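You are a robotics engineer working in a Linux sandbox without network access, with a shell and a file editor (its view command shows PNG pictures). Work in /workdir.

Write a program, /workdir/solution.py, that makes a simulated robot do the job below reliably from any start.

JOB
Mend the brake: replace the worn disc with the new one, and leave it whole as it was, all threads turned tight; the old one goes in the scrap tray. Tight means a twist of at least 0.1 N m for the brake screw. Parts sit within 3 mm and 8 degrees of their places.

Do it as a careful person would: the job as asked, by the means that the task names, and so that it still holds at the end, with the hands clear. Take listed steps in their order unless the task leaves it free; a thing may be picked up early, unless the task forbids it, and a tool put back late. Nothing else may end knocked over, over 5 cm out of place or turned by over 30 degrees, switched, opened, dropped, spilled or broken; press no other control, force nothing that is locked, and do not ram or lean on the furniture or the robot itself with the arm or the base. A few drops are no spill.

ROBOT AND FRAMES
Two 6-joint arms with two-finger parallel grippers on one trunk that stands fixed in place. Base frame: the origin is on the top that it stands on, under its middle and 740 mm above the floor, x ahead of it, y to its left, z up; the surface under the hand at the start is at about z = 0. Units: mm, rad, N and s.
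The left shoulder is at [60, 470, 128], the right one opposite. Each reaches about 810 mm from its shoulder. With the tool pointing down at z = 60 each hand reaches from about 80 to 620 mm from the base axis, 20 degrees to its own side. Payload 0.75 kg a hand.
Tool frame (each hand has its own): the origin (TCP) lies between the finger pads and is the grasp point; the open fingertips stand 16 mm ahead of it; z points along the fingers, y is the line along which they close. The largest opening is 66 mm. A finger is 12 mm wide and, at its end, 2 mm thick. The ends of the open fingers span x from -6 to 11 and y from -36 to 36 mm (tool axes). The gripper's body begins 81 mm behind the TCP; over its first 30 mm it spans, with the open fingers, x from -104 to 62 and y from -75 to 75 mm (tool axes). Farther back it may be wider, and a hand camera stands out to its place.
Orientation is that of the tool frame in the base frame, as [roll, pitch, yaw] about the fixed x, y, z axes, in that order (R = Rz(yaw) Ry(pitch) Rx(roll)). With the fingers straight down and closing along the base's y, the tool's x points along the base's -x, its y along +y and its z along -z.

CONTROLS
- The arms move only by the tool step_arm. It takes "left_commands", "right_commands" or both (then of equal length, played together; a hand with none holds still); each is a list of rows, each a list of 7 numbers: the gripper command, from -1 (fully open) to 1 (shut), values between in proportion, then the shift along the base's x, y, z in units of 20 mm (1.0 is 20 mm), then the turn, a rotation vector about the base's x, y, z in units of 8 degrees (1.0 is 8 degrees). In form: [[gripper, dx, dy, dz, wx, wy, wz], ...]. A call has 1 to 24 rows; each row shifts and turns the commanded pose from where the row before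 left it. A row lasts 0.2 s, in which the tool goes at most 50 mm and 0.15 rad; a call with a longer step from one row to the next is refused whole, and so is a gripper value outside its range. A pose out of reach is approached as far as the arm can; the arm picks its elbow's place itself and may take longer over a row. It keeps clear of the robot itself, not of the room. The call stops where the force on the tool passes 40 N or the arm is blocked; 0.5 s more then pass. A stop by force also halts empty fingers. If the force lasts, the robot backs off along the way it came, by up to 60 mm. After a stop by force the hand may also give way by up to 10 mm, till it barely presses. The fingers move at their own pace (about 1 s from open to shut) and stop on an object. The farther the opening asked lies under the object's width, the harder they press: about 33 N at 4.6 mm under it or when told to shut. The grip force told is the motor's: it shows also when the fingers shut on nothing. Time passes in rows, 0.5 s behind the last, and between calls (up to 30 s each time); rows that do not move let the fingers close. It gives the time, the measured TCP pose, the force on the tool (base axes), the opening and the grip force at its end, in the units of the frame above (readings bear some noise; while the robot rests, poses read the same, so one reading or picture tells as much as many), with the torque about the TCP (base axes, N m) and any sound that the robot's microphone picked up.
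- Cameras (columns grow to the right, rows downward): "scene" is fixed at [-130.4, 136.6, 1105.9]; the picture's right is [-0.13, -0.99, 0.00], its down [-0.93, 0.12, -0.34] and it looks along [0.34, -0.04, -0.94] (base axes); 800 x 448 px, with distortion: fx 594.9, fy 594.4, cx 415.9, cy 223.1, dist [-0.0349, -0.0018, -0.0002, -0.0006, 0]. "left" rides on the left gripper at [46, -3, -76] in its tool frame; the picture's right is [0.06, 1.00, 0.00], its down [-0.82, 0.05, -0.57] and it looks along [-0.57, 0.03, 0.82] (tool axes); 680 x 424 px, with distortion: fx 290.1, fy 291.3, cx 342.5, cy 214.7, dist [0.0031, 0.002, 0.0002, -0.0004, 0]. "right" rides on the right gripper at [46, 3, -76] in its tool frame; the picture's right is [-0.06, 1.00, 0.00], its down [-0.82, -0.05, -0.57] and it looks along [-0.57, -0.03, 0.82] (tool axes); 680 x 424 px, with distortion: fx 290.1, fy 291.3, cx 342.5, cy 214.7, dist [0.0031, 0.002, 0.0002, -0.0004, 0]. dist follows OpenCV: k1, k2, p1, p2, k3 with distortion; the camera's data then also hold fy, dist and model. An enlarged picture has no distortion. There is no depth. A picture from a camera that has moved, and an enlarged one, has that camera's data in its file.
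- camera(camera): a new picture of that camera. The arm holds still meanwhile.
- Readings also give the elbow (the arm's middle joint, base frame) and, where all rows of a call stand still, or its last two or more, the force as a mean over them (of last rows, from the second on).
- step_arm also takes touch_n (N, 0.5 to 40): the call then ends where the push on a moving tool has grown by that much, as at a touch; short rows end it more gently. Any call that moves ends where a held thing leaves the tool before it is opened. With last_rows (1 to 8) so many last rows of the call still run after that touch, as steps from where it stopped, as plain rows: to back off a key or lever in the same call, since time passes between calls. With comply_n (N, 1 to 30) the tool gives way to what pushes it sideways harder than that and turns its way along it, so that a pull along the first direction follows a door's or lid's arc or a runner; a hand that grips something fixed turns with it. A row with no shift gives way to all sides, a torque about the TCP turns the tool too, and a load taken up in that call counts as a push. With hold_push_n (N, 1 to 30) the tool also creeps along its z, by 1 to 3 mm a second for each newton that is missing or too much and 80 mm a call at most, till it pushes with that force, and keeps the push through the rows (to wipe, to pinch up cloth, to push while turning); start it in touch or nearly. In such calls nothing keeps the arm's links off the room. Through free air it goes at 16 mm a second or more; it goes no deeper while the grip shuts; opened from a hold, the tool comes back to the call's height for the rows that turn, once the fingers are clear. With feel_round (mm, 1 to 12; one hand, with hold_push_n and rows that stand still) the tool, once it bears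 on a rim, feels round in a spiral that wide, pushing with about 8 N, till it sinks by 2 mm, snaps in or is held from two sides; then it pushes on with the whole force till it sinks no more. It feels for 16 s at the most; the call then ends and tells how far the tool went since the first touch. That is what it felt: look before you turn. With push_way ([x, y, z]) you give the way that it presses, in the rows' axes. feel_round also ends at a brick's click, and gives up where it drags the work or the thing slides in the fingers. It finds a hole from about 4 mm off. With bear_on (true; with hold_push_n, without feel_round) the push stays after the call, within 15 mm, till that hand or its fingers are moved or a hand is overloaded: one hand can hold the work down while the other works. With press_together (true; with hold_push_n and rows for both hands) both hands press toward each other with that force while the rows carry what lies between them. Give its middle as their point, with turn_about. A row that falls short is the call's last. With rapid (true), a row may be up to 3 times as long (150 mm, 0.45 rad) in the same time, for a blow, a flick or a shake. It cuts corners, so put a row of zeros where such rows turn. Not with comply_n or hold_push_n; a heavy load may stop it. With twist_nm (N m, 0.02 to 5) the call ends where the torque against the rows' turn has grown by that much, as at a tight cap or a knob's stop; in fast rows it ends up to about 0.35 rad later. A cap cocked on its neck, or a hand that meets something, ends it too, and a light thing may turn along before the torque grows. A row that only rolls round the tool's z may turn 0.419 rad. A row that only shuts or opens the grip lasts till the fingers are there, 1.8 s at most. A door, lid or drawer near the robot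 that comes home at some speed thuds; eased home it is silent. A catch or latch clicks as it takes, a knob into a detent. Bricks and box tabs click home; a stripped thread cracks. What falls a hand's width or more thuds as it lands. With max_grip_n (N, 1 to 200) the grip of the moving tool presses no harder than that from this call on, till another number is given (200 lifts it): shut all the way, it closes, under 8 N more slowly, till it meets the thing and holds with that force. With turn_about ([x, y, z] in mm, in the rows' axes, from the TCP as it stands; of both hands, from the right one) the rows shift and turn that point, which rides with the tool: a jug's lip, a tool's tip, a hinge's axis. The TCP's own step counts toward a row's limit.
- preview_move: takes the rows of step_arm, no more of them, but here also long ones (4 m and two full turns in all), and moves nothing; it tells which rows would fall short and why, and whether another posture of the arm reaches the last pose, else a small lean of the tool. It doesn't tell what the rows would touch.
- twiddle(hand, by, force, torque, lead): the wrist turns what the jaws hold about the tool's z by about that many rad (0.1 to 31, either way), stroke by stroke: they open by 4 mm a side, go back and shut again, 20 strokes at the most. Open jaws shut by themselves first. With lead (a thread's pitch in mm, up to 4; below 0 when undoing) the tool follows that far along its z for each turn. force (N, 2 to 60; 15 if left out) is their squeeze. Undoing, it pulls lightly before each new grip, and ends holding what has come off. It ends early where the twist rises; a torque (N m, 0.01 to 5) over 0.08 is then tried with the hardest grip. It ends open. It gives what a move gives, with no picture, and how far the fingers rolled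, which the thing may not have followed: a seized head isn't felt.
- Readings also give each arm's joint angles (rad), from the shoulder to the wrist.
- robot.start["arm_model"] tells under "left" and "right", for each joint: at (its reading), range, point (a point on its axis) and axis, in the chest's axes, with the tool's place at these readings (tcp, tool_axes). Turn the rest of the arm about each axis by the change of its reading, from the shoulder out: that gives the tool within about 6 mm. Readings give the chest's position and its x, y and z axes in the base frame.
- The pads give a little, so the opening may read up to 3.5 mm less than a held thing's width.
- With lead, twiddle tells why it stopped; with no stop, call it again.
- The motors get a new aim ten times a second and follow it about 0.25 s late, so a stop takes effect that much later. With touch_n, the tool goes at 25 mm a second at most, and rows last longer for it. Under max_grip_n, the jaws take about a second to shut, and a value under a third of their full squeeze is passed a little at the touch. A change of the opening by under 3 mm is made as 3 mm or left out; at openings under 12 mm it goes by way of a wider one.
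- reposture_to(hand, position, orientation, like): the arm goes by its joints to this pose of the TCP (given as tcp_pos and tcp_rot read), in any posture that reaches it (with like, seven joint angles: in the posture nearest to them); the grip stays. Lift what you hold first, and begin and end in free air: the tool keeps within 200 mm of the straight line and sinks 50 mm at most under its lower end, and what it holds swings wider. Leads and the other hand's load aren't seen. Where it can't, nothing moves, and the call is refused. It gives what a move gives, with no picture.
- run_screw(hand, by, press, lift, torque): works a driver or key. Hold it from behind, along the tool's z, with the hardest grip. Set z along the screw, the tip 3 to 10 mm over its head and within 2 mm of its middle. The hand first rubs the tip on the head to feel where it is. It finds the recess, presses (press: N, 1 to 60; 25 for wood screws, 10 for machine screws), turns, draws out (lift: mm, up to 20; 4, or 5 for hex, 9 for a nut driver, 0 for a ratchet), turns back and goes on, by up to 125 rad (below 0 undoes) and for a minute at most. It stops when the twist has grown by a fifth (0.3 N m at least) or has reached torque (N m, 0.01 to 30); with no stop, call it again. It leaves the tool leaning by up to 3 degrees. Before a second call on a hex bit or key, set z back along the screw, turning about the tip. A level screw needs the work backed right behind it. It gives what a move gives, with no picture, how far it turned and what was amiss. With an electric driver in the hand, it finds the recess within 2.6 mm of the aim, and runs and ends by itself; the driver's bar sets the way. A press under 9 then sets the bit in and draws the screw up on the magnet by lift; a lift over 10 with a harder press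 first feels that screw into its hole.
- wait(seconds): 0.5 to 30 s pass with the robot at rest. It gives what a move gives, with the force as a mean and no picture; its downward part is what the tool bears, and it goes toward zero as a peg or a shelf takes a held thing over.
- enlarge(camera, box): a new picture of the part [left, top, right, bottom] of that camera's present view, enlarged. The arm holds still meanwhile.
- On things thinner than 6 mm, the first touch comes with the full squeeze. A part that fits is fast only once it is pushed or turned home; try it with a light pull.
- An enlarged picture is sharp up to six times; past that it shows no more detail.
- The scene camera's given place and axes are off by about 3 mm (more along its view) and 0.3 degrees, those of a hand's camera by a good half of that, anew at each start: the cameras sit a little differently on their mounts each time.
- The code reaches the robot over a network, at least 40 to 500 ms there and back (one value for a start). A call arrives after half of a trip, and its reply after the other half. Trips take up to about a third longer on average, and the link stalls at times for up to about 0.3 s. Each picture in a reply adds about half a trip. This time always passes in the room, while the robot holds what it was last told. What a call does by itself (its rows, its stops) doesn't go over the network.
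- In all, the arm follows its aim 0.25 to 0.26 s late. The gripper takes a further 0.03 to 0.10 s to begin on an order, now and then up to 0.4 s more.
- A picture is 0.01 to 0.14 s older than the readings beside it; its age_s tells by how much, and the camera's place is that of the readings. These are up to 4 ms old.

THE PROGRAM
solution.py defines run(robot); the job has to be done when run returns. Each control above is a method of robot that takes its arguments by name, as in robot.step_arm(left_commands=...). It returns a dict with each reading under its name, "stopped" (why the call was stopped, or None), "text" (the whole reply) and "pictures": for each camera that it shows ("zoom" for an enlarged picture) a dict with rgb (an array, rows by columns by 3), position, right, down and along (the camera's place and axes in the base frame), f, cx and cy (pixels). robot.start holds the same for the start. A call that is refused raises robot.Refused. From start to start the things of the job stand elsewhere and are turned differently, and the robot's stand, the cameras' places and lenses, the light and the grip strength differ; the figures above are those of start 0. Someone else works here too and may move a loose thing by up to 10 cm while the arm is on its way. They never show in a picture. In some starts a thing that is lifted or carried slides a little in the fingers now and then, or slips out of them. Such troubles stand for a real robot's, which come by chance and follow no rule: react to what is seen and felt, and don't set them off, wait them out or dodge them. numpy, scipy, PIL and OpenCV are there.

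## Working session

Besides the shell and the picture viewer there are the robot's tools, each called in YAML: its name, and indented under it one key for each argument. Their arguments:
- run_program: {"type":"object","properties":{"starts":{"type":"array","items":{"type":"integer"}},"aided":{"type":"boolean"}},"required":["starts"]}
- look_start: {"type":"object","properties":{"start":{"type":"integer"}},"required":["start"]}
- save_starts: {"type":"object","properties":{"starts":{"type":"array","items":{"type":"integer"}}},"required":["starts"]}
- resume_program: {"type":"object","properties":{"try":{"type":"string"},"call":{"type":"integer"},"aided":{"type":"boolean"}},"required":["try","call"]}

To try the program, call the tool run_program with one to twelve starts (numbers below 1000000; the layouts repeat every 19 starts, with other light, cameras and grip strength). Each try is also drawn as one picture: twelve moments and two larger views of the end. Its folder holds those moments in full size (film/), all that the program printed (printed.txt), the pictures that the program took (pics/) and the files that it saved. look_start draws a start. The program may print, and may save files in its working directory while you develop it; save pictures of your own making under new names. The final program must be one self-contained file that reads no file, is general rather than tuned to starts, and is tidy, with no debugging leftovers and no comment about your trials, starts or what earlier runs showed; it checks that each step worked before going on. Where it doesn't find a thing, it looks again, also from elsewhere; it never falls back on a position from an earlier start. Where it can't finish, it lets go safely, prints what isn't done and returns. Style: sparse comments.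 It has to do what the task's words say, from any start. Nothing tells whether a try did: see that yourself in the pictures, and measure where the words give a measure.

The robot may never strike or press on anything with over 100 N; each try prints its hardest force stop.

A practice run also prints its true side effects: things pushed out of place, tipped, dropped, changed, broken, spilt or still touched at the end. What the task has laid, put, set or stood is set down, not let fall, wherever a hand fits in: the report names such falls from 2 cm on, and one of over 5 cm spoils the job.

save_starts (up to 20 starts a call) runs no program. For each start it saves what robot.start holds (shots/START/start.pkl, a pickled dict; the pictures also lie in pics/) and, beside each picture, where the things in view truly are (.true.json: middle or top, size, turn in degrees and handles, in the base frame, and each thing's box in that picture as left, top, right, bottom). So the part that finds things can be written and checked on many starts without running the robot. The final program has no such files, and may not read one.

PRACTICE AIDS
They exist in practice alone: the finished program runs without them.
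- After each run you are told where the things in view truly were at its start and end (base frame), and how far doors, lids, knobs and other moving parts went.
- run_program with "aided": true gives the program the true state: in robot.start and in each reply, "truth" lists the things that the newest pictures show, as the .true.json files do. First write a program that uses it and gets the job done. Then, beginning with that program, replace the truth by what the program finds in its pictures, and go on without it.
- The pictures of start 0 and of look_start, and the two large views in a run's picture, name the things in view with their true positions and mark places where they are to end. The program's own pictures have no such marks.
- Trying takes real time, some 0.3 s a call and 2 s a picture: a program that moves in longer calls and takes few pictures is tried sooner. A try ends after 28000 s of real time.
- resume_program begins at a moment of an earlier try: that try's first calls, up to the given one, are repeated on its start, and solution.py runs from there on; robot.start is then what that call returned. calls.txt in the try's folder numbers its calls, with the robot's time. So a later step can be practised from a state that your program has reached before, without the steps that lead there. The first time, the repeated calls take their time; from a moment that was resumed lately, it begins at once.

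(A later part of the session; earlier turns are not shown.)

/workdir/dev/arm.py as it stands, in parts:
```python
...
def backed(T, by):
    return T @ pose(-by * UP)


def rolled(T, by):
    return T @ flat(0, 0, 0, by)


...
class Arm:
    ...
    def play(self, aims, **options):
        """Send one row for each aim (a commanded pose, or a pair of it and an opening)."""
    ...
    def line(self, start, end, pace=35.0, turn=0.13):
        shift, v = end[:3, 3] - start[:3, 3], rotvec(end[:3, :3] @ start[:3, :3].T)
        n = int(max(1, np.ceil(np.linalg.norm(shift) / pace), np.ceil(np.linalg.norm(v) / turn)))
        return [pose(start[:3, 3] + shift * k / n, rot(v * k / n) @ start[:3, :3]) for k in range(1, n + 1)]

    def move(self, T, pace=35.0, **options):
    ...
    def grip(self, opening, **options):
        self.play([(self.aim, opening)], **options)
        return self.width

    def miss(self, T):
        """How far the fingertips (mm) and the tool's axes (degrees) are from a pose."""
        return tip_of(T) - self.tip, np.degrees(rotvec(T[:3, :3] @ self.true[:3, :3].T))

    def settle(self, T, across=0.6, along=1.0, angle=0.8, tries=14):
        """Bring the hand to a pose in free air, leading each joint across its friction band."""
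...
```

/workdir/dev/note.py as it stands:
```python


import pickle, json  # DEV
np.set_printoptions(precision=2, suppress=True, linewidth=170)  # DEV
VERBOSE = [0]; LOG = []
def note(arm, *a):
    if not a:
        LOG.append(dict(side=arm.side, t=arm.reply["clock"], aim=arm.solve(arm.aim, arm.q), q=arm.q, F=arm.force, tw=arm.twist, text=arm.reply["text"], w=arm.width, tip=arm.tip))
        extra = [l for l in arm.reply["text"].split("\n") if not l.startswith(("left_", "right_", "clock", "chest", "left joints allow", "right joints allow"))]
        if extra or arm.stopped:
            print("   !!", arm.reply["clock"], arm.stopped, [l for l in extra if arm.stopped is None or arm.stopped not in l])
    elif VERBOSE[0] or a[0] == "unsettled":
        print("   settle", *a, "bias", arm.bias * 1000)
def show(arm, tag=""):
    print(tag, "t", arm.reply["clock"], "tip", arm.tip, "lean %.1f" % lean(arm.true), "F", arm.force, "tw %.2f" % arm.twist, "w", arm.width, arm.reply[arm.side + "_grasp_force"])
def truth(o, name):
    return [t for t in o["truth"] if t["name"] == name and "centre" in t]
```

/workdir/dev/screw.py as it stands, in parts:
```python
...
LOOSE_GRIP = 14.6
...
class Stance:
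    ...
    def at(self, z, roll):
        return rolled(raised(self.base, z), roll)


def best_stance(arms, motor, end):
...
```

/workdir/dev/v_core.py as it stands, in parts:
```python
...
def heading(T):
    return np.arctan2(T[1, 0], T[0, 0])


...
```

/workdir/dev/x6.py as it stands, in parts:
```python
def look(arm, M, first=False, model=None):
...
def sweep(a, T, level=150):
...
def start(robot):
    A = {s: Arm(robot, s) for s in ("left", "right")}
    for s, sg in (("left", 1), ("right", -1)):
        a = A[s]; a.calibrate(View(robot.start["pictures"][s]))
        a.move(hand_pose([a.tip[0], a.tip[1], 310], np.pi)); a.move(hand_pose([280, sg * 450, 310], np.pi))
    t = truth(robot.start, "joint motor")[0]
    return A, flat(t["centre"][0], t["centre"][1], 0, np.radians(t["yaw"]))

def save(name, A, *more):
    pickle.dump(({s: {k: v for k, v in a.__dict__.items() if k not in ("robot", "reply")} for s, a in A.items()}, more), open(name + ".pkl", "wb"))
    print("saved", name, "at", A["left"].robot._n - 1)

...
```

```bash
cd /workdir && cat dev/dv.py dev/lay.py dev/mont.py; cat shots/1/pics/000_scene.true.json | python3 -m json.tool | tr -d ' \n' | cut -c1-5000; echo; python3 dev/lay.py
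```

```text
import sys,json,glob,pickle,os
sys.path.insert(0,'/workdir/dev')
import numpy as np, cv2
from PIL import Image
np.set_printoptions(precision=2,suppress=True,linewidth=170)
def loadpic(f):
    f=f.replace('.png','').replace('.json','')
    d=json.load(open(f+'.json')); d['rgb']=np.array(Image.open(f+'.png').convert('RGB')); return d
def draw(V,view,items,scale=1):
    im=cv2.resize(view.rgb,None,fx=scale,fy=scale,interpolation=cv2.INTER_CUBIC)
    cols=[(255,0,0),(255,0,255),(0,255,255),(255,255,0),(0,0,255)]
    for j,(T,body) in enumerate(items):
        X,uv,n,o=V.edge_points(view,T,body,[x for k,x in enumerate(items) if k!=j],gap=4)
        for u in ((uv+.5)*scale-.5).round().astype(int): im[u[1],u[0]]=cols[j%5]; im[u[1],min(u[0]+1,im.shape[1]-1)]=cols[j%5]
    return im
def mont(ims,n=2,w=700,f='/workdir/pics/v.png'):
    h=int(max(i.shape[0]*w/i.shape[1] for i in ims))
    out=np.zeros((h*((len(ims)+n-1)//n),w*n,3),np.uint8)
    for k,i in enumerate(ims):
        x=cv2.resize(i,(w,int(i.shape[0]*w/i.shape[1])),interpolation=cv2.INTER_AREA) if i.shape[1]!=w else i
        out[(k//n)*h:(k//n)*h+x.shape[0],(k%n)*w:(k%n+1)*w]=x
    Image.fromarray(out).save(f)
def fitdims(V,mk,d,keys,sets,reach=3,iters=4,verbose=True):
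    """sets: list of [views, T]; joint fit of dims and poses by finite differences on matched edges"""
    from scipy.optimize import least_squares
    for it in range(iters):
        body=mk(d); data=[]
        for S in sets:
            S[1],s,c=V.fit_pose(S[0],body,S[1],(10,10,10,4,4,5),(reach,),pivot=(0,0,90))
            rows,r,J,w=V.fit_pose.last
            cols=[]
            for k in keys:
                d2=dict(d);d2[k]+=0.1;b2=mk(d2);col=[]
                for view,C,X,found,normal,trust,owner in rows:
                    Tc=V.inv(C)@S[1];uv=view.project(V.apply(Tc,X));dd=np.zeros(len(X))
                    for i in np.unique(owner):
                        if body[i].points.shape==b2[i].points.shape and np.allclose(body[i].points,b2[i].points): continue
                        def sd(piece):
                            L=view.project(V.apply(Tc,piece.outline(Tc))).astype(np.float32)
                            return np.array([cv2.pointPolygonTest(L,(float(a),float(b)),True) for a,b in uv[owner==i]]),L.mean(0)
                        a,c0=sd(body[i]);b,_=sd(b2[i])
                        dd[owner==i]=(b-a)/0.1*np.sign(((uv[owner==i]-c0)*normal[owner==i]).sum(1))
                    col.append(dd)
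                cols.append(np.concatenate(col))
            data.append((J,np.array(cols).T,r,w,s))
        H=np.eye(len(keys))*0.5;g=np.zeros(len(keys))
        for J,K,r,w,s in data:
            A=np.linalg.inv(J.T@(J*w[:,None])+np.eye(6)*1e-3);B=J.T@(K*w[:,None])
            H+=K.T@(K*w[:,None])-B.T@A@B;g+=K.T@(w*r)-B.T@A@(J.T@(w*r))
        dl=np.linalg.solve(H,g)
        for k,x in zip(keys,dl): d[k]=d[k]+x
    if verbose: print(' '.join(f"{k}={d[k]:.2f}±{e:.2f}" for k,e in zip(keys,np.sqrt(np.diag(np.linalg.inv(H))))),np.array([x[4] for x in data]))
import json,glob,sys
for s in list(range(0,23))+[100,1001,5002,70003,123456,999999]:
    d={}
    for f in glob.glob(f'/workdir/shots/{s}/pics/000_*.true.json'):
        j=json.load(open(f))
        j=j['things'] if isinstance(j,dict) and 'things' in j else j
        for t in j:
            if 'centre' in t: d.setdefault(t['name'],{})[tuple(t['centre'])]=t
    def g(n): return ' '.join(f"({c[0]:.0f},{c[1]:.0f},{c[2]:.0f}|{t.get('yaw',0):.0f})" for c,t in d.get(n,{}).items())
    print(s,'M',g('joint motor'),'D',g('new disc'),'T',g('scrap tray'),'B',g('repair board'),'S',g('cross screwdriver'))
import sys,glob
from PIL import Image,ImageDraw
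fs=[]
for a in sys.argv[2:]: fs+=sorted(glob.glob(a))
n=int(sys.argv[1]); w=1500//n if n>1 else 1200; 
ims=[Image.open(f).convert('RGB') for f in fs]
h=int(w*424/680)
im=Image.new('RGB',(w*n,h*((len(fs)+n-1)//n)))
for i,(f,x) in enumerate(zip(fs,ims)):
    s=min(w/x.width,h/x.height)
    x=x.resize((int(x.width*s),int(x.height*s)),Image.LANCZOS);ImageDraw.Draw(x).text((3,3),f.split('/')[-1],fill=(255,255,0))
    im.paste(x,((i%n)*w,(i//n)*h))
im.save('/workdir/pics/v.png')
{"time_s":0.0,"things":[{"name":"jointmotor","centre":[253.0,-59.0,52.0],"size":[120.0,100.0,104.0],"yaw":-100.0,"tilt":0,"foot_top_z":[0.0,104.0],"box":[381,154,444,210]},{"name":"newdisc","centre":[9.0,98.0,10.0],"size":[46.0,46.0,8.0],"yaw":-153.0,"tilt":15,"foot_top_z":[-1.0,21.0],"box":[316,266,337,287]},{"name":"pressureplate","centre":[253.0,-59.0,88.0],"size":[88.0,50.0,8.0],"yaw":-100.0,"tilt":0,"foot_top_z":[84.0,92.0],"box":[393,167,432,182]},{"name":"greenmagnethousing","centre":[253.0,-59.0,102.0],"size":[88.0,50.0,20.0],"yaw":-100.0,"tilt":0,"foot_top_z":[92.0,112.0],"box":[393,159,432,181]},{"name":"brakescrew","centre":[259.0,-26.0,96.0],"size":[11.0,11.0,15.0],"yaw":-100.0,"tilt":0,"foot_top_z":[88.0,103.0]},{"name":"brakescrew","centre":[248.0,-93.0,96.0],"size":[11.0,11.0,15.0],"yaw":-100.0,"tilt":0,"foot_top_z":[88.0,103.0]},{"name":"scraptray","top":[133.0,-247.0,4.0],"size":[120.0,100.0],"yaw":-110.0},{"name":"brakeleaflet","centre":[470.0,19.0,133.0],"size":[420.0,193.0,265.0],"yaw":-83.0,"tilt":0,"foot_top_z":[0.0,265.0],"box":[283,8,495,132]},{"name":"crossscrewdriver","centre":[205.0,253.0,24.0],"size":[204.0,34.0,31.0],"yaw":-78.0,"tilt":0,"foot_top_z":[9.0,40.0],"handles":[[193.0,308.0,24.0]],"box":[228,176,320,191]},{"name":"scraptray","centre":[133.0,-247.0,15.0],"size":[130.0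,110.0,30.0],"yaw":-110.0,"tilt":0,"foot_top_z":[0.0,30.0],"box":[452,209,525,278]},{"name":"repairboard","centre":[127.0,236.0,9.0],"size":[240.0,260.0,17.0],"yaw":-78.0,"tilt":0,"foot_top_z":[0.0,17.0],"box":[223,159,331,277]}]}

0 M (146,-77,52|-109) D (15,154,13|-54) T (114,-255,15|-97) B (127,245,9|-78) S (205,261,24|-78)
1 M (253,-59,52|-100) D (9,98,10|-153) T (133,-247,15|-110) B (127,236,9|-78) S (205,253,24|-78)
2 M (189,-62,52|-55) D  T (137,-269,15|-99) B (154,248,9|-74) S (231,270,24|-74)
3 M (163,96,52|98) D (177,-72,12|-47) T (113,279,15|111) B  S 
4 M (125,18,52|-95) D (-32,234,13|162) T (12,-242,15|-110) B (25,242,9|-102) S (103,225,24|-102)
5 M (165,-39,52|-108) D (17,151,13|-48) T (48,-288,15|-90) B  S (152,212,24|-82)
6 M (230,48,52|139) D (227,-175,13|-97) T (172,226,15|83) B (163,-236,9|69) S (88,-208,24|69)
7 M (144,2,52|-140) D (39,188,13|161) T  B (102,233,9|-81) S (181,246,24|-81)
8 M (151,-54,52|-131) D (25,151,13|39) T (71,-281,15|-80) B  S (203,186,24|-89)
9 M (171,-14,52|-129) D (82,196,13|149) T (132,-247,15|-94) B (145,239,9|-85) S (224,246,24|-85)
10 M (130,51,52|68) D (60,-206,13|176) T (88,235,15|85) B  S 
11 M (240,-23,52|-45) D (97,243,13|160) T (112,-242,15|-67) B (153,249,9|-81) S (232,262,24|-81)
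12 M (189,84,52|120) D (290,-132,13|-2) T (178,250,15|93) B (170,-233,9|93) S (90,-238,24|93)
13 M (144,-50,52|-112) D (92,244,13|177) T (114,-243,15|-78) B (137,238,9|-93) S (217,234,24|-93)
14 M (143,27,52|100) D (267,-206,4|119) T (141,290,15|113) B (85,-229,9|92) S 
15 M (173,19,52|127) D (290,-154,4|-27) T (138,289,15|91) B (100,-246,9|85) S (20,-239,24|85)
16 M (153,-14,52|-76) D (14,98,10|151) T (120,-267,15|-111) B (138,228,9|-82) S (217,240,24|-82)
17 M (179,-75,52|-58) D (12,89,9|-27) T (122,-278,15|-94) B (143,228,9|-88) S (223,231,24|-88)
18 M (112,29,52|-92) D (265,15,4|-145) T (120,-241,15|-92) B (134,250,9|-81) S (213,262,24|-81)
19 M (146,-77,52|-109) D (15,154,13|-54) T (114,-255,15|-97) B  S (205,261,24|-78)
20 M (253,-60,52|-100) D (9,98,10|-153) T (133,-247,15|-110) B (127,236,9|-78) S (205,253,24|-78)
21 M (189,-62,52|-55) D (77,192,13|-90) T (137,-269,15|-99) B (154,248,9|-74) S (231,270,24|-74)
22 M (163,96,52|98) D (177,-72,12|-47) T (113,279,15|111) B  S 
100 M (165,-39,52|-108) D (17,151,13|-48) T (48,-288,15|-90) B  S (152,212,24|-82)
1001 M (144,-50,52|-112) D (92,244,13|177) T (114,-243,15|-78) B (137,238,9|-93) S (217,234,24|-93)
5002 M (165,-39,52|-108) D (17,151,13|-48) T (48,-288,15|-90) B  S (152,212,24|-82)
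70003 M (144,2,52|-140) D (39,188,13|161) T (61,-293,15|-82) B (102,233,9|-81) S (181,246,24|-81)
123456 M (144,-50,52|-112) D (92,244,13|177) T (114,-243,15|-78) B (137,238,9|-93) S (217,234,24|-93)
999999 M (130,51,52|68) D (60,-206,13|176) T (88,235,15|85) B  S 
```

View /workdir/start0/pics/000_scene.png

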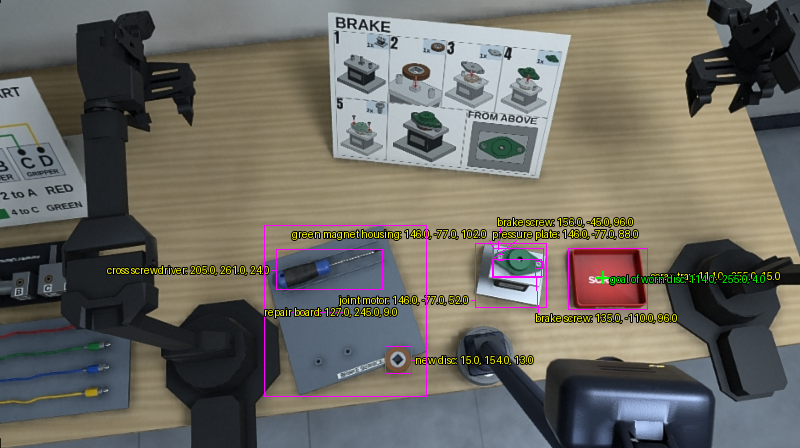

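```bash
cd /workdir && cat > solution.py <<'E'
def run(robot):
    r = robot.step_arm(left_commands=[[1,0,0,0,0,0,0]]*2, right_commands=[[1,0,0,0,0,0,0]]*2)
    r = robot.wait(seconds=1)
    print("GRIP", r["left_grasp_force"], r["right_grasp_force"], r["left_grip_width"], r["right_grip_width"])
E
grep -h -o "grasp_force[^,]*" runs/02*/calls.txt | sort | uniq -c | sort -k3 | tail -3; ls runs/024_start18; head -c 1500 runs/024_start18/calls.txt; cat runs/024_start18/log.txt
```

```text
calls.txt
film
film.png
log.txt
over.pkl
pics
printed.txt
solution.py
1 1.3 s step_arm
2 4.0 s step_arm
3 5.3 s step_arm
4 7.8 s step_arm
5 12.6 s step_arm
6 13.5 s step_arm
7 13.6 s camera
8 14.0 s enlarge
9 16.0 s step_arm
10 17.3 s step_arm
11 18.1 s step_arm
12 19.0 s step_arm
13 19.9 s step_arm
14 20.1 s enlarge
15 21.1 s step_arm
16 22.0 s step_arm
17 22.8 s step_arm
18 23.7 s step_arm
19 24.6 s step_arm
20 25.5 s step_arm
21 26.4 s step_arm
22 27.2 s step_arm
23 28.1 s step_arm
24 29.0 s step_arm
25 29.1 s enlarge
26 29.5 s enlarge
27 30.4 s step_arm
28 30.6 s camera
29 33.0 s step_arm
30 33.2 s camera
31 34.8 s step_arm
32 37.2 s step_arm
33 37.4 s camera
34 38.9 s step_arm
35 41.4 s step_arm
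36 41.6 s camera
37 43.2 s step_arm
38 45.4 s step_arm
39 45.6 s camera
40 47.2 s step_arm
41 49.5 s step_arm
42 49.6 s camera
43 51.2 s step_arm
44 53.6 s step_arm
45 53.7 s camera
46 54.0 s enlarge
47 55.6 s step_arm
48 57.9 s step_arm
49 58.1 s camera
50 59.6 s step_arm
51 62.1 s step_arm
52 62.3 s camera
53 62.5 s enlarge
54 64.2 s step_arm
55 66.5 s step_arm
56 66.6 s camera
57 68.2 s step_arm
58 70.8 s step_arm
59 70.9 s camera
60 71.2 s enlarge
61 72.8 s step_arm
62 75.0 s step_arm
63 75.2 s camera
64 76.8 s step_arm
65 79.1 s step_arm
66 79.2 s camera
67 79.5 s enlarge
68 81.0 s step_arm
69 83.5 s step_arm
70 83.7 s camera
down [-0.01  0.51 -1.96] [0.5 0.5 3.9]
down [-0.05  0.04 -1.96] [1.3 1.9 6.1]
down [-0.02 -0.28 -2.1 ] [0.8 1.  7.3]
down [-0.06 -0.28 -1.97] [ 0.6 -0.1  8.1]
down [ 0.04 -0.71 -1.99] [ 0.8  1.  11. ]
down [ 0.02 -1.06 -2.01] [ 0.7  0.1 11.3]
down [ 0.01 -1.07 -1.9 ] [ 0.1  0.3 11.3]
down [-0.21 -1.96 -2.04] [-0.4 -1.   9.8]
at contact [-0.34 -2.08 -1.97]
start 30.4 [-0.25 -2.08 -1.87] -92.0 [88.0, 103.0] w 14.3 tw -0.02 [ 0.6 -2.2  8.5] None
15 -1 33.0 [ 2.18 -1.22 -2.92] -73.0 [88.0, 103.0] w 9.1 tw 0.17 [ 1.5 -0.1 10.7] None
15 1 37.2 [ 1.6  -2.3  -2.86] -86.0 [88.0, 103.0] w 9.1 tw -0.08 [-3.2 -1.9  3.2] None
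15 -1 41.4 [ 2.31 -1.25 -2.92] -57.0 [88.0, 104.0] w 9.1 tw 0.14 [-0.2  1.6  7.5] None
15 1 45.4 [ 1.   -1.6  -2.75] -79.0 [88.0, 103.0] w 9.1 tw -0.08 [-0.6 -1.3  6.5] None
21 -1 49.5 [ 2.   -0.86 -3.4 ] -49.0 [89.0, 104.0] w 9.1 tw 0.13 [ 0.7  1.7 11.2] None
21 1 53.6 [ 1.05 -1.7  -3.09] -83.0 [88.0, 103.0] w 9.1 tw -0.09 [-2.4 -4.9  6.5] None
21 -1 57.9 [ 2.3  -1.16 -2.85] -49.0 [89.0, 104.0] w 9.1 tw 0.13 [ 0.4 -0.1 11.8] None
21 1 62.1 [ 1.07 -2.17 -3.11] -84.0 [88.0, 103.0] w 9.1 tw -0.09 [-1.3 -2.7  5.6] None
27 -1 66.5 [ 2.32 -0.65 -3.35] -42.0 [89.0, 104.0] w 9.1 tw 0.09 [-0.7 -0.2  7.8] None
27 1 70.8 [ 1.67 -2.73 -3.  ] -86.0 [88.0, 103.0] w 8.8 tw -0.12 [-1.  -1.8  6. ] None
27 -1 75.0 [ 2.49 -0.93 -3.32] -42.0 [89.0, 104.0] w 9.1 tw 0.08 [ 0. -1.  8.] None
27 1 79.1 [ 1.38 -2.65 -2.82] -88.0 [88.0, 103.0] w 9.1 tw -0.13 [-1.7 -3.   4.5] None
33 -1 83.5 [-4.52 -2.55 -5.1 ] -88.0 [88.0, 103.0] w 0.0 tw -0.05 [ 0.6 -0.3  2.7] stopped in row 6 (right hand): the held thing left the tool; the commanded pose is now the measured one
```

run_program:
  starts: [19,20,21,22,100,1001,5002,777]

```text
start 19: the program ran to its end; ended at 4 s after 2 calls; force stops 0; side effects: none; picture: runs/025_start19/film.png
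truly, at the start (base frame, mm): joint motor middle [146.0, -77.0, 52.0], turned -109.0 degrees; new disc middle [15.0, 154.0, 13.0], turned -54.0 degrees; pressure plate middle [146.0, -77.0, 88.0], turned -109.0 degrees; green magnet housing middle [146.0, -77.0, 102.0], turned -109.0 degrees; scrap tray top [114.0, -255.0, 4.0], turned -97.0 degrees; cross screwdriver middle [205.0, 261.0, 24.0], turned -78.0 degrees; scrap tray middle [114.0, -255.0, 15.0], turned -97.0 degrees
truly, at the end (base frame, mm): joint motor middle [146.0, -77.0, 52.0], turned -109.0 degrees; new disc middle [15.0, 154.0, 13.0], turned -54.0 degrees; pressure plate middle [146.0, -77.0, 88.0], turned -109.0 degrees; green magnet housing middle [146.0, -77.0, 102.0], turned -109.0 degrees; scrap tray top [114.0, -255.0, 4.0], turned -97.0 degrees; cross screwdriver middle [205.0, 261.0, 24.0], turned -78.0 degrees; scrap tray middle [114.0, -255.0, 15.0], turned -97.0 degrees
GRIP 25.5 24.8 0.0 0.0

start 20: the program ran to its end; ended at 4 s after 2 calls; force stops 0; side effects: none; picture: runs/025_start20/film.png
truly, at the start (base frame, mm): joint motor middle [253.0, -60.0, 52.0], turned -100.0 degrees; new disc middle [9.0, 98.0, 10.0], turned -153.0 degrees; pressure plate middle [253.0, -60.0, 88.0], turned -100.0 degrees; green magnet housing middle [253.0, -60.0, 102.0], turned -100.0 degrees; brake screw middle [259.0, -26.0, 96.0], turned -100.0 degrees; brake screw middle [248.0, -93.0, 96.0], turned -100.0 degrees; scrap tray top [133.0, -247.0, 4.0], turned -110.0 degrees; brake leaflet middle [470.0, 19.0, 133.0], turned -83.0 degrees; cross screwdriver middle [205.0, 253.0, 24.0], turned -78.0 degrees; repair board middle [127.0, 236.0, 9.0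], turned -78.0 degrees; scrap tray middle [133.0, -247.0, 15.0], turned -110.0 degrees
truly, at the end (base frame, mm): joint motor middle [253.0, -60.0, 52.0], turned -100.0 degrees; new disc middle [9.0, 98.0, 10.0], turned -153.0 degrees; pressure plate middle [253.0, -60.0, 88.0], turned -100.0 degrees; green magnet housing middle [253.0, -60.0, 102.0], turned -100.0 degrees; brake screw middle [259.0, -26.0, 96.0], turned -100.0 degrees; brake screw middle [248.0, -93.0, 96.0], turned -100.0 degrees; scrap tray top [133.0, -247.0, 4.0], turned -110.0 degrees; brake leaflet middle [470.0, 19.0, 133.0], turned -83.0 degrees; cross screwdriver middle [205.0, 253.0, 24.0], turned -78.0 degrees; repair board middle [127.0, 236.0, 9.0], turned -78.0 degrees; scrap tray middle [133.0, -247.0, 15.0], turned -110.0 degrees
GRIP 21.6 21.2 0.0 0.0

start 21: the program ran to its end; ended at 4 s after 2 calls; force stops 0; side effects: none; picture: runs/025_start21/film.png
truly, at the start (base frame, mm): joint motor middle [189.0, -62.0, 52.0], turned -55.0 degrees; new disc middle [77.0, 192.0, 13.0], turned -90.0 degrees; pressure plate middle [189.0, -62.0, 88.0], turned -55.0 degrees; green magnet housing middle [189.0, -62.0, 102.0], turned -55.0 degrees; brake screw middle [170.0, -34.0, 96.0], turned -55.0 degrees; brake screw middle [208.0, -89.0, 96.0], turned -55.0 degrees; scrap tray top [137.0, -269.0, 4.0], turned -99.0 degrees; cross screwdriver middle [231.0, 270.0, 24.0], turned -74.0 degrees; scrap tray middle [137.0, -269.0, 15.0], turned -99.0 degrees; repair board middle [154.0, 248.0, 9.0], turned -74.0 degrees; red hose plug middle [147.0, 692.0, 16.0], turned 0.0 degrees; green hose plug middle [106.0, 692.0, 16.0], turned 0.0 degrees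; blue hose plug middle [65.0, 692.0, 16.0], turned 0.0 degrees
truly, at the end (base frame, mm): joint motor middle [189.0, -62.0, 52.0], turned -55.0 degrees; new disc middle [77.0, 192.0, 13.0], turned -90.0 degrees; pressure plate middle [189.0, -62.0, 88.0], turned -55.0 degrees; green magnet housing middle [189.0, -62.0, 102.0], turned -55.0 degrees; brake screw middle [170.0, -34.0, 96.0], turned -55.0 degrees; brake screw middle [208.0, -89.0, 96.0], turned -55.0 degrees; scrap tray top [137.0, -269.0, 4.0], turned -99.0 degrees; cross screwdriver middle [231.0, 270.0, 24.0], turned -74.0 degrees; scrap tray middle [137.0, -269.0, 15.0], turned -99.0 degrees; repair board middle [154.0, 248.0, 9.0], turned -74.0 degrees; red hose plug middle [147.0, 692.0, 16.0], turned 0.0 degrees; green hose plug middle [106.0, 692.0, 16.0], turned 0.0 degrees; blue hose plug middle [65.0, 692.0, 16.0], turned 0.0 degrees
GRIP 25.5 22.8 0.0 0.0

start 22: the program ran to its end; ended at 4 s after 2 calls; force stops 0; side effects: none; picture: runs/025_start22/film.png
truly, at the start (base frame, mm): joint motor middle [163.0, 96.0, 52.0], turned 98.0 degrees; new disc middle [177.0, -72.0, 12.0], turned -47.0 degrees; pressure plate middle [163.0, 96.0, 88.0], turned 98.0 degrees; green magnet housing middle [163.0, 96.0, 102.0], turned 98.0 degrees; brake screw middle [168.0, 63.0, 96.0], turned 98.0 degrees; brake screw middle [158.0, 130.0, 96.0], turned 98.0 degrees; scrap tray top [113.0, 279.0, 4.0], turned 111.0 degrees; green hose plug middle [144.0, -642.0, 16.0], turned 180.0 degrees; red hose plug middle [103.0, -642.0, 16.0], turned 180.0 degrees; scrap tray middle [113.0, 279.0, 15.0], turned 111.0 degrees
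truly, at the end (base frame, mm): joint motor middle [163.0, 96.0, 52.0], turned 98.0 degrees; new disc middle [177.0, -72.0, 12.0], turned -47.0 degrees; pressure plate middle [163.0, 96.0, 88.0], turned 98.0 degrees; green magnet housing middle [163.0, 96.0, 102.0], turned 98.0 degrees; brake screw middle [168.0, 63.0, 96.0], turned 98.0 degrees; brake screw middle [158.0, 130.0, 96.0], turned 98.0 degrees; scrap tray top [113.0, 279.0, 4.0], turned 111.0 degrees; green hose plug middle [144.0, -642.0, 16.0], turned 180.0 degrees; red hose plug middle [103.0, -642.0, 16.0], turned 180.0 degrees; scrap tray middle [113.0, 279.0, 15.0], turned 111.0 degrees
GRIP 25.3 24.5 0.0 0.0

start 100: the program ran to its end; ended at 4 s after 2 calls; force stops 0; side effects: none; picture: runs/025_start100/film.png
truly, at the start (base frame, mm): joint motor middle [165.0, -39.0, 52.0], turned -108.0 degrees; new disc middle [17.0, 151.0, 13.0], turned -48.0 degrees; pressure plate middle [165.0, -39.0, 88.0], turned -108.0 degrees; green magnet housing middle [165.0, -39.0, 102.0], turned -108.0 degrees; scrap tray top [48.0, -288.0, 4.0], turned -90.0 degrees; brake leaflet middle [383.0, -84.0, 133.0], turned -83.0 degrees; red hose plug middle [97.0, 642.0, 16.0], turned 0.0 degrees; cross screwdriver middle [152.0, 212.0, 24.0], turned -82.0 degrees; green hose plug middle [56.0, 642.0, 16.0], turned 0.0 degrees; scrap tray middle [48.0, -288.0, 15.0], turned -90.0 degrees; blue hose plug middle [15.0, 642.0, 16.0], turned 0.0 degrees
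truly, at the end (base frame, mm): joint motor middle [165.0, -39.0, 52.0], turned -108.0 degrees; new disc middle [17.0, 151.0, 13.0], turned -48.0 degrees; pressure plate middle [165.0, -39.0, 88.0], turned -108.0 degrees; green magnet housing middle [165.0, -39.0, 102.0], turned -108.0 degrees; scrap tray top [48.0, -288.0, 4.0], turned -90.0 degrees; brake leaflet middle [383.0, -84.0, 133.0], turned -83.0 degrees; red hose plug middle [97.0, 642.0, 16.0], turned 0.0 degrees; cross screwdriver middle [152.0, 212.0, 24.0], turned -82.0 degrees; green hose plug middle [56.0, 642.0, 16.0], turned 0.0 degrees; scrap tray middle [48.0, -288.0, 15.0], turned -90.0 degrees; blue hose plug middle [15.0, 642.0, 16.0], turned 0.0 degrees
GRIP 20.4 19.1 0.0 0.0

start 1001: the program ran to its end; ended at 4 s after 2 calls; force stops 0; side effects: none; picture: runs/025_start1001/film.png
truly, at the start (base frame, mm): joint motor middle [144.0, -50.0, 52.0], turned -112.0 degrees; new disc middle [92.0, 244.0, 13.0], turned 177.0 degrees; pressure plate middle [144.0, -50.0, 88.0], turned -112.0 degrees; green magnet housing middle [144.0, -50.0, 102.0], turned -112.0 degrees; brake screw middle [156.0, -18.0, 96.0], turned -112.0 degrees; brake screw middle [131.0, -82.0, 96.0], turned -112.0 degrees; scrap tray top [114.0, -243.0, 4.0], turned -78.0 degrees; scrap tray middle [114.0, -243.0, 15.0], turned -78.0 degrees; cross screwdriver middle [217.0, 234.0, 24.0], turned -93.0 degrees; red hose plug middle [147.0, 692.0, 16.0], turned 0.0 degrees; repair board middle [137.0, 238.0, 9.0], turned -93.0 degrees
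truly, at the end (base frame, mm): joint motor middle [144.0, -50.0, 52.0], turned -112.0 degrees; new disc middle [92.0, 244.0, 13.0], turned 177.0 degrees; pressure plate middle [144.0, -50.0, 88.0], turned -112.0 degrees; green magnet housing middle [144.0, -50.0, 102.0], turned -112.0 degrees; brake screw middle [156.0, -18.0, 96.0], turned -112.0 degrees; brake screw middle [131.0, -82.0, 96.0], turned -112.0 degrees; scrap tray top [114.0, -243.0, 4.0], turned -78.0 degrees; scrap tray middle [114.0, -243.0, 15.0], turned -78.0 degrees; cross screwdriver middle [217.0, 234.0, 24.0], turned -93.0 degrees; red hose plug middle [147.0, 692.0, 16.0], turned 0.0 degrees; repair board middle [137.0, 238.0, 9.0], turned -93.0 degrees
GRIP 24.4 24.9 0.0 0.0

start 5002: the program ran to its end; ended at 4 s after 2 calls; force stops 0; side effects: none; picture: runs/025_start5002/film.png
truly, at the start (base frame, mm): joint motor middle [165.0, -39.0, 52.0], turned -108.0 degrees; new disc middle [17.0, 151.0, 13.0], turned -48.0 degrees; pressure plate middle [165.0, -39.0, 88.0], turned -108.0 degrees; green magnet housing middle [165.0, -39.0, 102.0], turned -108.0 degrees; scrap tray top [48.0, -288.0, 4.0], turned -90.0 degrees; cross screwdriver middle [152.0, 212.0, 24.0], turned -82.0 degrees; red hose plug middle [97.0, 642.0, 16.0], turned 0.0 degrees; brake leaflet middle [383.0, -84.0, 133.0], turned -83.0 degrees; scrap tray middle [48.0, -288.0, 15.0], turned -90.0 degrees; hose chart middle [416.0, 870.0, 133.0], turned -90.0 degrees
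truly, at the end (base frame, mm): joint motor middle [165.0, -39.0, 52.0], turned -108.0 degrees; new disc middle [17.0, 151.0, 13.0], turned -48.0 degrees; pressure plate middle [165.0, -39.0, 88.0], turned -108.0 degrees; green magnet housing middle [165.0, -39.0, 102.0], turned -108.0 degrees; scrap tray top [48.0, -288.0, 4.0], turned -90.0 degrees; cross screwdriver middle [152.0, 212.0, 24.0], turned -82.0 degrees; red hose plug middle [97.0, 642.0, 16.0], turned 0.0 degrees; brake leaflet middle [383.0, -84.0, 133.0], turned -83.0 degrees; scrap tray middle [48.0, -288.0, 15.0], turned -90.0 degrees; hose chart middle [416.0, 870.0, 133.0], turned -90.0 degrees
GRIP 25.2 25.3 0.0 0.0

start 777: the program ran to its end; ended at 4 s after 2 calls; force stops 0; side effects: none; picture: runs/025_start777/film.png
truly, at the start (base frame, mm): joint motor middle [179.0, -75.0, 52.0], turned -58.0 degrees; new disc middle [12.0, 89.0, 9.0], turned -27.0 degrees; pressure plate middle [179.0, -75.0, 88.0], turned -58.0 degrees; green magnet housing middle [179.0, -75.0, 102.0], turned -58.0 degrees; brake screw middle [197.0, -104.0, 96.0], turned -58.0 degrees; scrap tray top [122.0, -278.0, 4.0], turned -94.0 degrees; cross screwdriver middle [223.0, 231.0, 24.0], turned -88.0 degrees; scrap tray middle [122.0, -278.0, 15.0], turned -94.0 degrees; red hose plug middle [147.0, 692.0, 16.0], turned 0.0 degrees; repair board middle [143.0, 228.0, 9.0], turned -88.0 degrees; green hose plug middle [106.0, 692.0, 16.0], turned 0.0 degrees; blue hose plug middle [65.0, 692.0, 16.0], turned 0.0 degrees
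truly, at the end (base frame, mm): joint motor middle [179.0, -75.0, 52.0], turned -58.0 degrees; new disc middle [12.0, 89.0, 9.0], turned -27.0 degrees; pressure plate middle [179.0, -75.0, 88.0], turned -58.0 degrees; green magnet housing middle [179.0, -75.0, 102.0], turned -58.0 degrees; brake screw middle [197.0, -104.0, 96.0], turned -58.0 degrees; scrap tray top [122.0, -278.0, 4.0], turned -94.0 degrees; cross screwdriver middle [223.0, 231.0, 24.0], turned -88.0 degrees; scrap tray middle [122.0, -278.0, 15.0], turned -94.0 degrees; red hose plug middle [147.0, 692.0, 16.0], turned 0.0 degrees; repair board middle [143.0, 228.0, 9.0], turned -88.0 degrees; green hose plug middle [106.0, 692.0, 16.0], turned 0.0 degrees; blue hose plug middle [65.0, 692.0, 16.0], turned 0.0 degrees
GRIP 25.6 25.1 0.0 0.0
```

```bash
cd /workdir && ls runs/024_start18/pics | grep png; python3 dev/mont.py 2 runs/024_start18/pics/026*.png runs/024_start18/pics/046*.png runs/024_start18/pics/060*.png start0/pics/000_left.png
```

```text
000_left.png
000_right.png
000_scene.png
009_right.png
010_zoom.png
017_zoom.png
030_zoom.png
031_zoom.png
033_right.png
035_right.png
039_right.png
043_right.png
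046_right.png
050_right.png
054_right.png
055_zoom.png
058_right.png
062_right.png
063_zoom.png
067_right.png
070_right.png
071_zoom.png
075_right.png
079_right.png
080_zoom.png
083_right.png
```

View /workdir/pics/v.png

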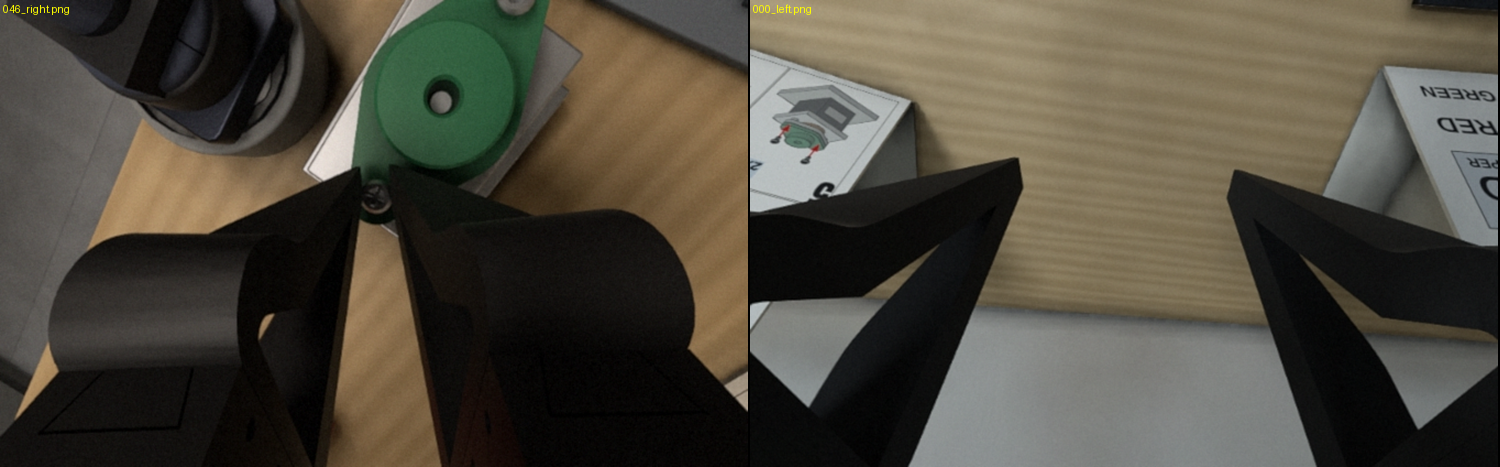

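```bash
cd /workdir && python3 dev/mont.py 2 runs/024_start18/pics/031*.png runs/024_start18/pics/063*.png; grep -l "over" runs/*/printed.txt | head -20; cat dev/x5.py | head -40; tail -30 runs/023_start1/printed.txt | cut -c1-200
```

```text
runs/004_start9/printed.txt
runs/005_start9/printed.txt
runs/024_start18/printed.txt

import re
def rows_for(a, poses):
    rows, last = [], a.aim
    for T in poses:
        rows.append([-1.0, *((T[:3, 3] - last[:3, 3]) / 20), *(np.degrees(rotvec(T[:3, :3] @ last[:3, :3].T)) / 8)])
        last = T
    return [[float(x) for x in r] for r in rows]
def run(robot):
    A = {s: Arm(robot, s) for s in ("left", "right")}
    for s, sg in (("left", 1), ("right", -1)):
        a = A[s]; a.move(hand_pose([a.tip[0], a.tip[1], 310], np.pi)); a.move(hand_pose([280, sg * 450, 310], np.pi))
    f = open("log.txt", "w")
    def short(t): return t.replace(" hand would fall short:", "").replace("the arm would meet the robot's", "").replace("no clear posture reaches the last pose from here", "none")[:150]
    for s, sg in (("left", -1), ("right", 1)):
        a = A[s]
        q = a.solve(hand_pose([60 + 440, -sg * 470, 100], np.pi), a.q)
        for q6 in (0, -1, 1):
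            P = [a.forward(np.r_[sg * k, q[1:5], q6]) for k in np.r_[0.5, np.arange(1.0, 1.45, 0.02)]]
            print(s, q6, "sweep", short(robot.preview_move(**{s + "_commands": rows_for(a, P)})["text"]), file=f)
        for k in np.arange(1.1, 1.5, 0.04):
            P = [a.forward(np.r_[sg * k, q[1:5], 0]) for k in (0.5, k)]
            print(s, "%.2f" % k, short(robot.preview_move(**{s + "_commands": rows_for(a, P)})["text"]), file=f)
        P = [hand_pose([x, 0, 100], np.pi) for x in range(300, 150, -10)]
        print(s, "line", short(robot.preview_move(**{s + "_commands": rows_for(a, P)})["text"]), file=f)
```

View /workdir/pics/v.png

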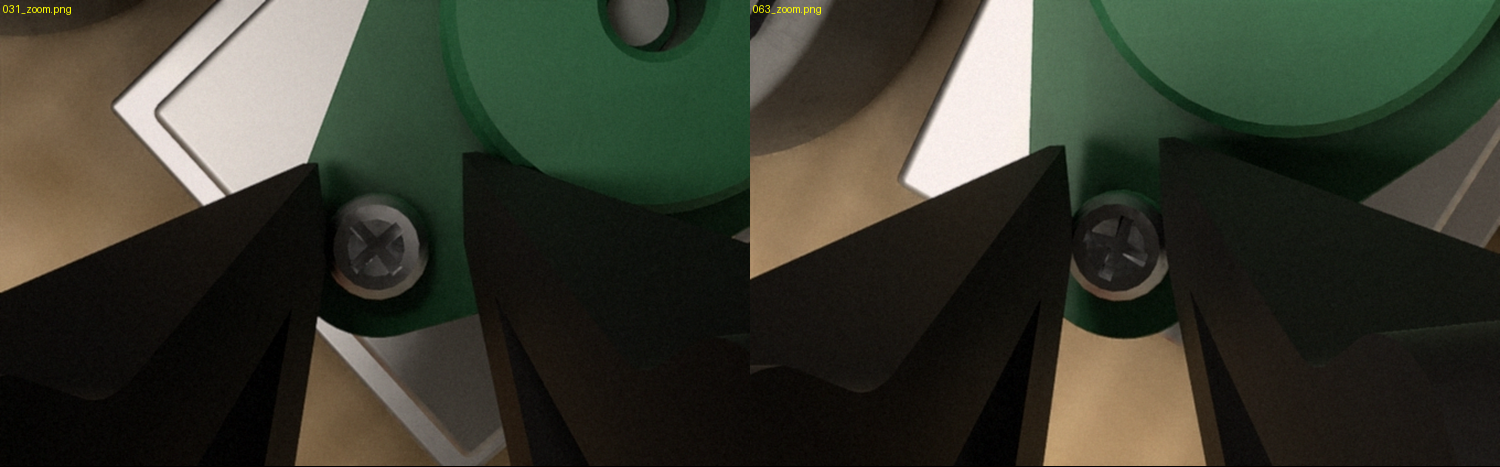

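```bash
cd /workdir && cat > dev/x8.py <<'E'
def run(robot):
    A, M = start(robot); a = A["right"]
    f = open("log.txt", "w")
    st = best_stance([a], M, 1)
    sweep(a, backed(st.at(105, 0), 75)); look(a, M, True)
    st = best_stance([a], M, 1); print(np.degrees([st.tilt, heading(st.base)]), st.stroke(0), file=f)
    z, first, last = st.stroke(0); mid = (first + last) / 2
    a.grip(LOOSE_GRIP)
    a.move(st.at(118, mid)); a.move(st.at(109, mid)); a.settle(st.at(107, mid), 0.8, 2); look(a, M)
    a.move(st.at(102.5, mid)); a.settle(st.at(101, mid), 0.6, 0.8)
    save("over", A, M, st.base, mid)
    def report(tag):
        r = robot.camera(camera="right")
        s = min(truth(r, "brake screw"), key=lambda t: np.linalg.norm(t["centre"][:2] - st.axis[:2]))
        print(tag, a.reply["clock"], a.miss(st.at(99, mid))[0], s["yaw"], s["foot_top_z"], "w", a.width, a.reply["right_grasp_force"], "tw %.2f" % a.twist, a.force, a.stopped, file=f, flush=True)
    N = a.aim; report("start")
    h = 0.4
    def stroke(sign, g, **kw):
        a.play([(rolled(N, -sign * h), LOOSE_GRIP)] * 1 + [(rolled(N, -sign * h), 0)], max_grip_n=g)
        tw = []
        for k in np.linspace(-1, 1, 5)[1:]:
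            ok = a.play([(rolled(N, sign * h * (k - j * 0.125)), 0) for j in (3, 2, 1, 0)], **kw); tw.append(a.twist)
            if not ok: break
        report("g%d %d %s" % (g, sign, np.array(tw)))
        a.play([(a.aim, LOOSE_GRIP)] + a.line(a.aim, N))
    stroke(-1, 200); stroke(-1, 200)
    for g in (8, 8, 8, 8, 14, 14, 20, 20, 200, 200, 200):
        stroke(1, g)
E
cat dev/v_core.py dev/arm.py dev/note.py dev/models.py dev/screw.py dev/x6.py dev/x8.py > solution.py
```

```text
(no output)
```

run_program:
  starts: [1,20]
  aided: true

```text
start 1: the program ran to its end; ended at 154 s after 116 calls; force stops 0; side effects: br magnet is still touched; picture: runs/026_start1/film.png
truly, at the start (base frame, mm): joint motor middle [253.0, -59.0, 52.0], turned -100.0 degrees; new disc middle [9.0, 98.0, 10.0], turned -153.0 degrees; pressure plate middle [253.0, -59.0, 88.0], turned -100.0 degrees; green magnet housing middle [253.0, -59.0, 102.0], turned -100.0 degrees; brake screw middle [259.0, -26.0, 96.0], turned -100.0 degrees; brake screw middle [248.0, -93.0, 96.0], turned -100.0 degrees; scrap tray top [133.0, -247.0, 4.0], turned -110.0 degrees; brake leaflet middle [470.0, 19.0, 133.0], turned -83.0 degrees; cross screwdriver middle [205.0, 253.0, 24.0], turned -78.0 degrees; scrap tray middle [133.0, -247.0, 15.0], turned -110.0 degrees; repair board middle [127.0, 236.0, 9.0], turned -78.0 degrees
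truly, at the end (base frame, mm): joint motor middle [253.0, -60.0, 52.0], turned -100.0 degrees; new disc middle [9.0, 98.0, 10.0], turned -153.0 degrees; pressure plate middle [254.0, -60.0, 88.0], turned -100.0 degrees; green magnet housing middle [253.0, -60.0, 102.0], turned -100.0 degrees; brake screw middle [248.0, -93.0, 96.0], turned -106.0 degrees; scrap tray top [133.0, -247.0, 4.0], turned -110.0 degrees; scrap tray middle [133.0, -247.0, 15.0], turned -110.0 degrees; brake leaflet middle [470.0, 19.0, 133.0], turned -83.0 degrees; repair board middle [127.0, 236.0, 9.0], turned -78.0 degrees; cross screwdriver middle [205.0, 253.0, 24.0], turned -78.0 degrees; red hose plug middle [147.0, 692.0, 16.0], turned 0.0 degrees
first 0.83 195 [ 1.56  0.25 -0.06 -2.54 -0.99  2.32]
look 0.94 578 change [ 0.22  0.12 -0.38] [0.02 0.16 0.04] [ 1.46  0.33 -0.1  -2.39 -0.99  2.17]
look 0.90 212 change [ 0.17 -0.37  0.73] [-0.79  0.18  0.06] [ 1.52  0.79 -0.92 -2.58  0.16  2.2 ]
saved over at 24

start 20: the program ran to its end; ended at 174 s after 117 calls; force stops 0; side effects: none; picture: runs/026_start20/film.png
truly, at the start (base frame, mm): joint motor middle [253.0, -60.0, 52.0], turned -100.0 degrees; new disc middle [9.0, 98.0, 10.0], turned -153.0 degrees; pressure plate middle [253.0, -60.0, 88.0], turned -100.0 degrees; green magnet housing middle [253.0, -60.0, 102.0], turned -100.0 degrees; brake screw middle [259.0, -26.0, 96.0], turned -100.0 degrees; brake screw middle [248.0, -93.0, 96.0], turned -100.0 degrees; scrap tray top [133.0, -247.0, 4.0], turned -110.0 degrees; brake leaflet middle [470.0, 19.0, 133.0], turned -83.0 degrees; cross screwdriver middle [205.0, 253.0, 24.0], turned -78.0 degrees; repair board middle [127.0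, 236.0, 9.0], turned -78.0 degrees; scrap tray middle [133.0, -247.0, 15.0], turned -110.0 degrees
truly, at the end (base frame, mm): joint motor middle [253.0, -60.0, 52.0], turned -100.0 degrees; new disc middle [9.0, 98.0, 10.0], turned -153.0 degrees; pressure plate middle [253.0, -60.0, 88.0], turned -100.0 degrees; green magnet housing middle [253.0, -60.0, 102.0], turned -100.0 degrees; brake screw middle [259.0, -26.0, 96.0], turned -99.0 degrees; brake screw middle [248.0, -93.0, 96.0], turned -107.0 degrees; worn disc middle [253.0, -60.0, 80.0], turned -100.0 degrees; scrap tray top [133.0, -247.0, 4.0], turned -110.0 degrees; scrap tray middle [133.0, -247.0, 15.0], turned -110.0 degrees; brake leaflet middle [470.0, 19.0, 133.0], turned -83.0 degrees; repair board middle [127.0, 236.0, 9.0], turned -78.0 degrees; cross screwdriver middle [205.0, 253.0, 24.0], turned -78.0 degrees
first 0.82 186 [ 1.77 -0.32  0.74 -2.97 -1.61  2.48]
look 0.85 493 change [ 0.56  0.07 -0.32] [ 0.14  0.42 -0.04] [ 1.49 -0.22  0.65 -2.54 -1.58  2.21]
look 0.88 233 change [ 0.12  0.45 -0.01] [-1.16  0.39  0.12] [ 1.58  0.7  -0.69 -2.71  0.04  2.22]
saved over at 25
```

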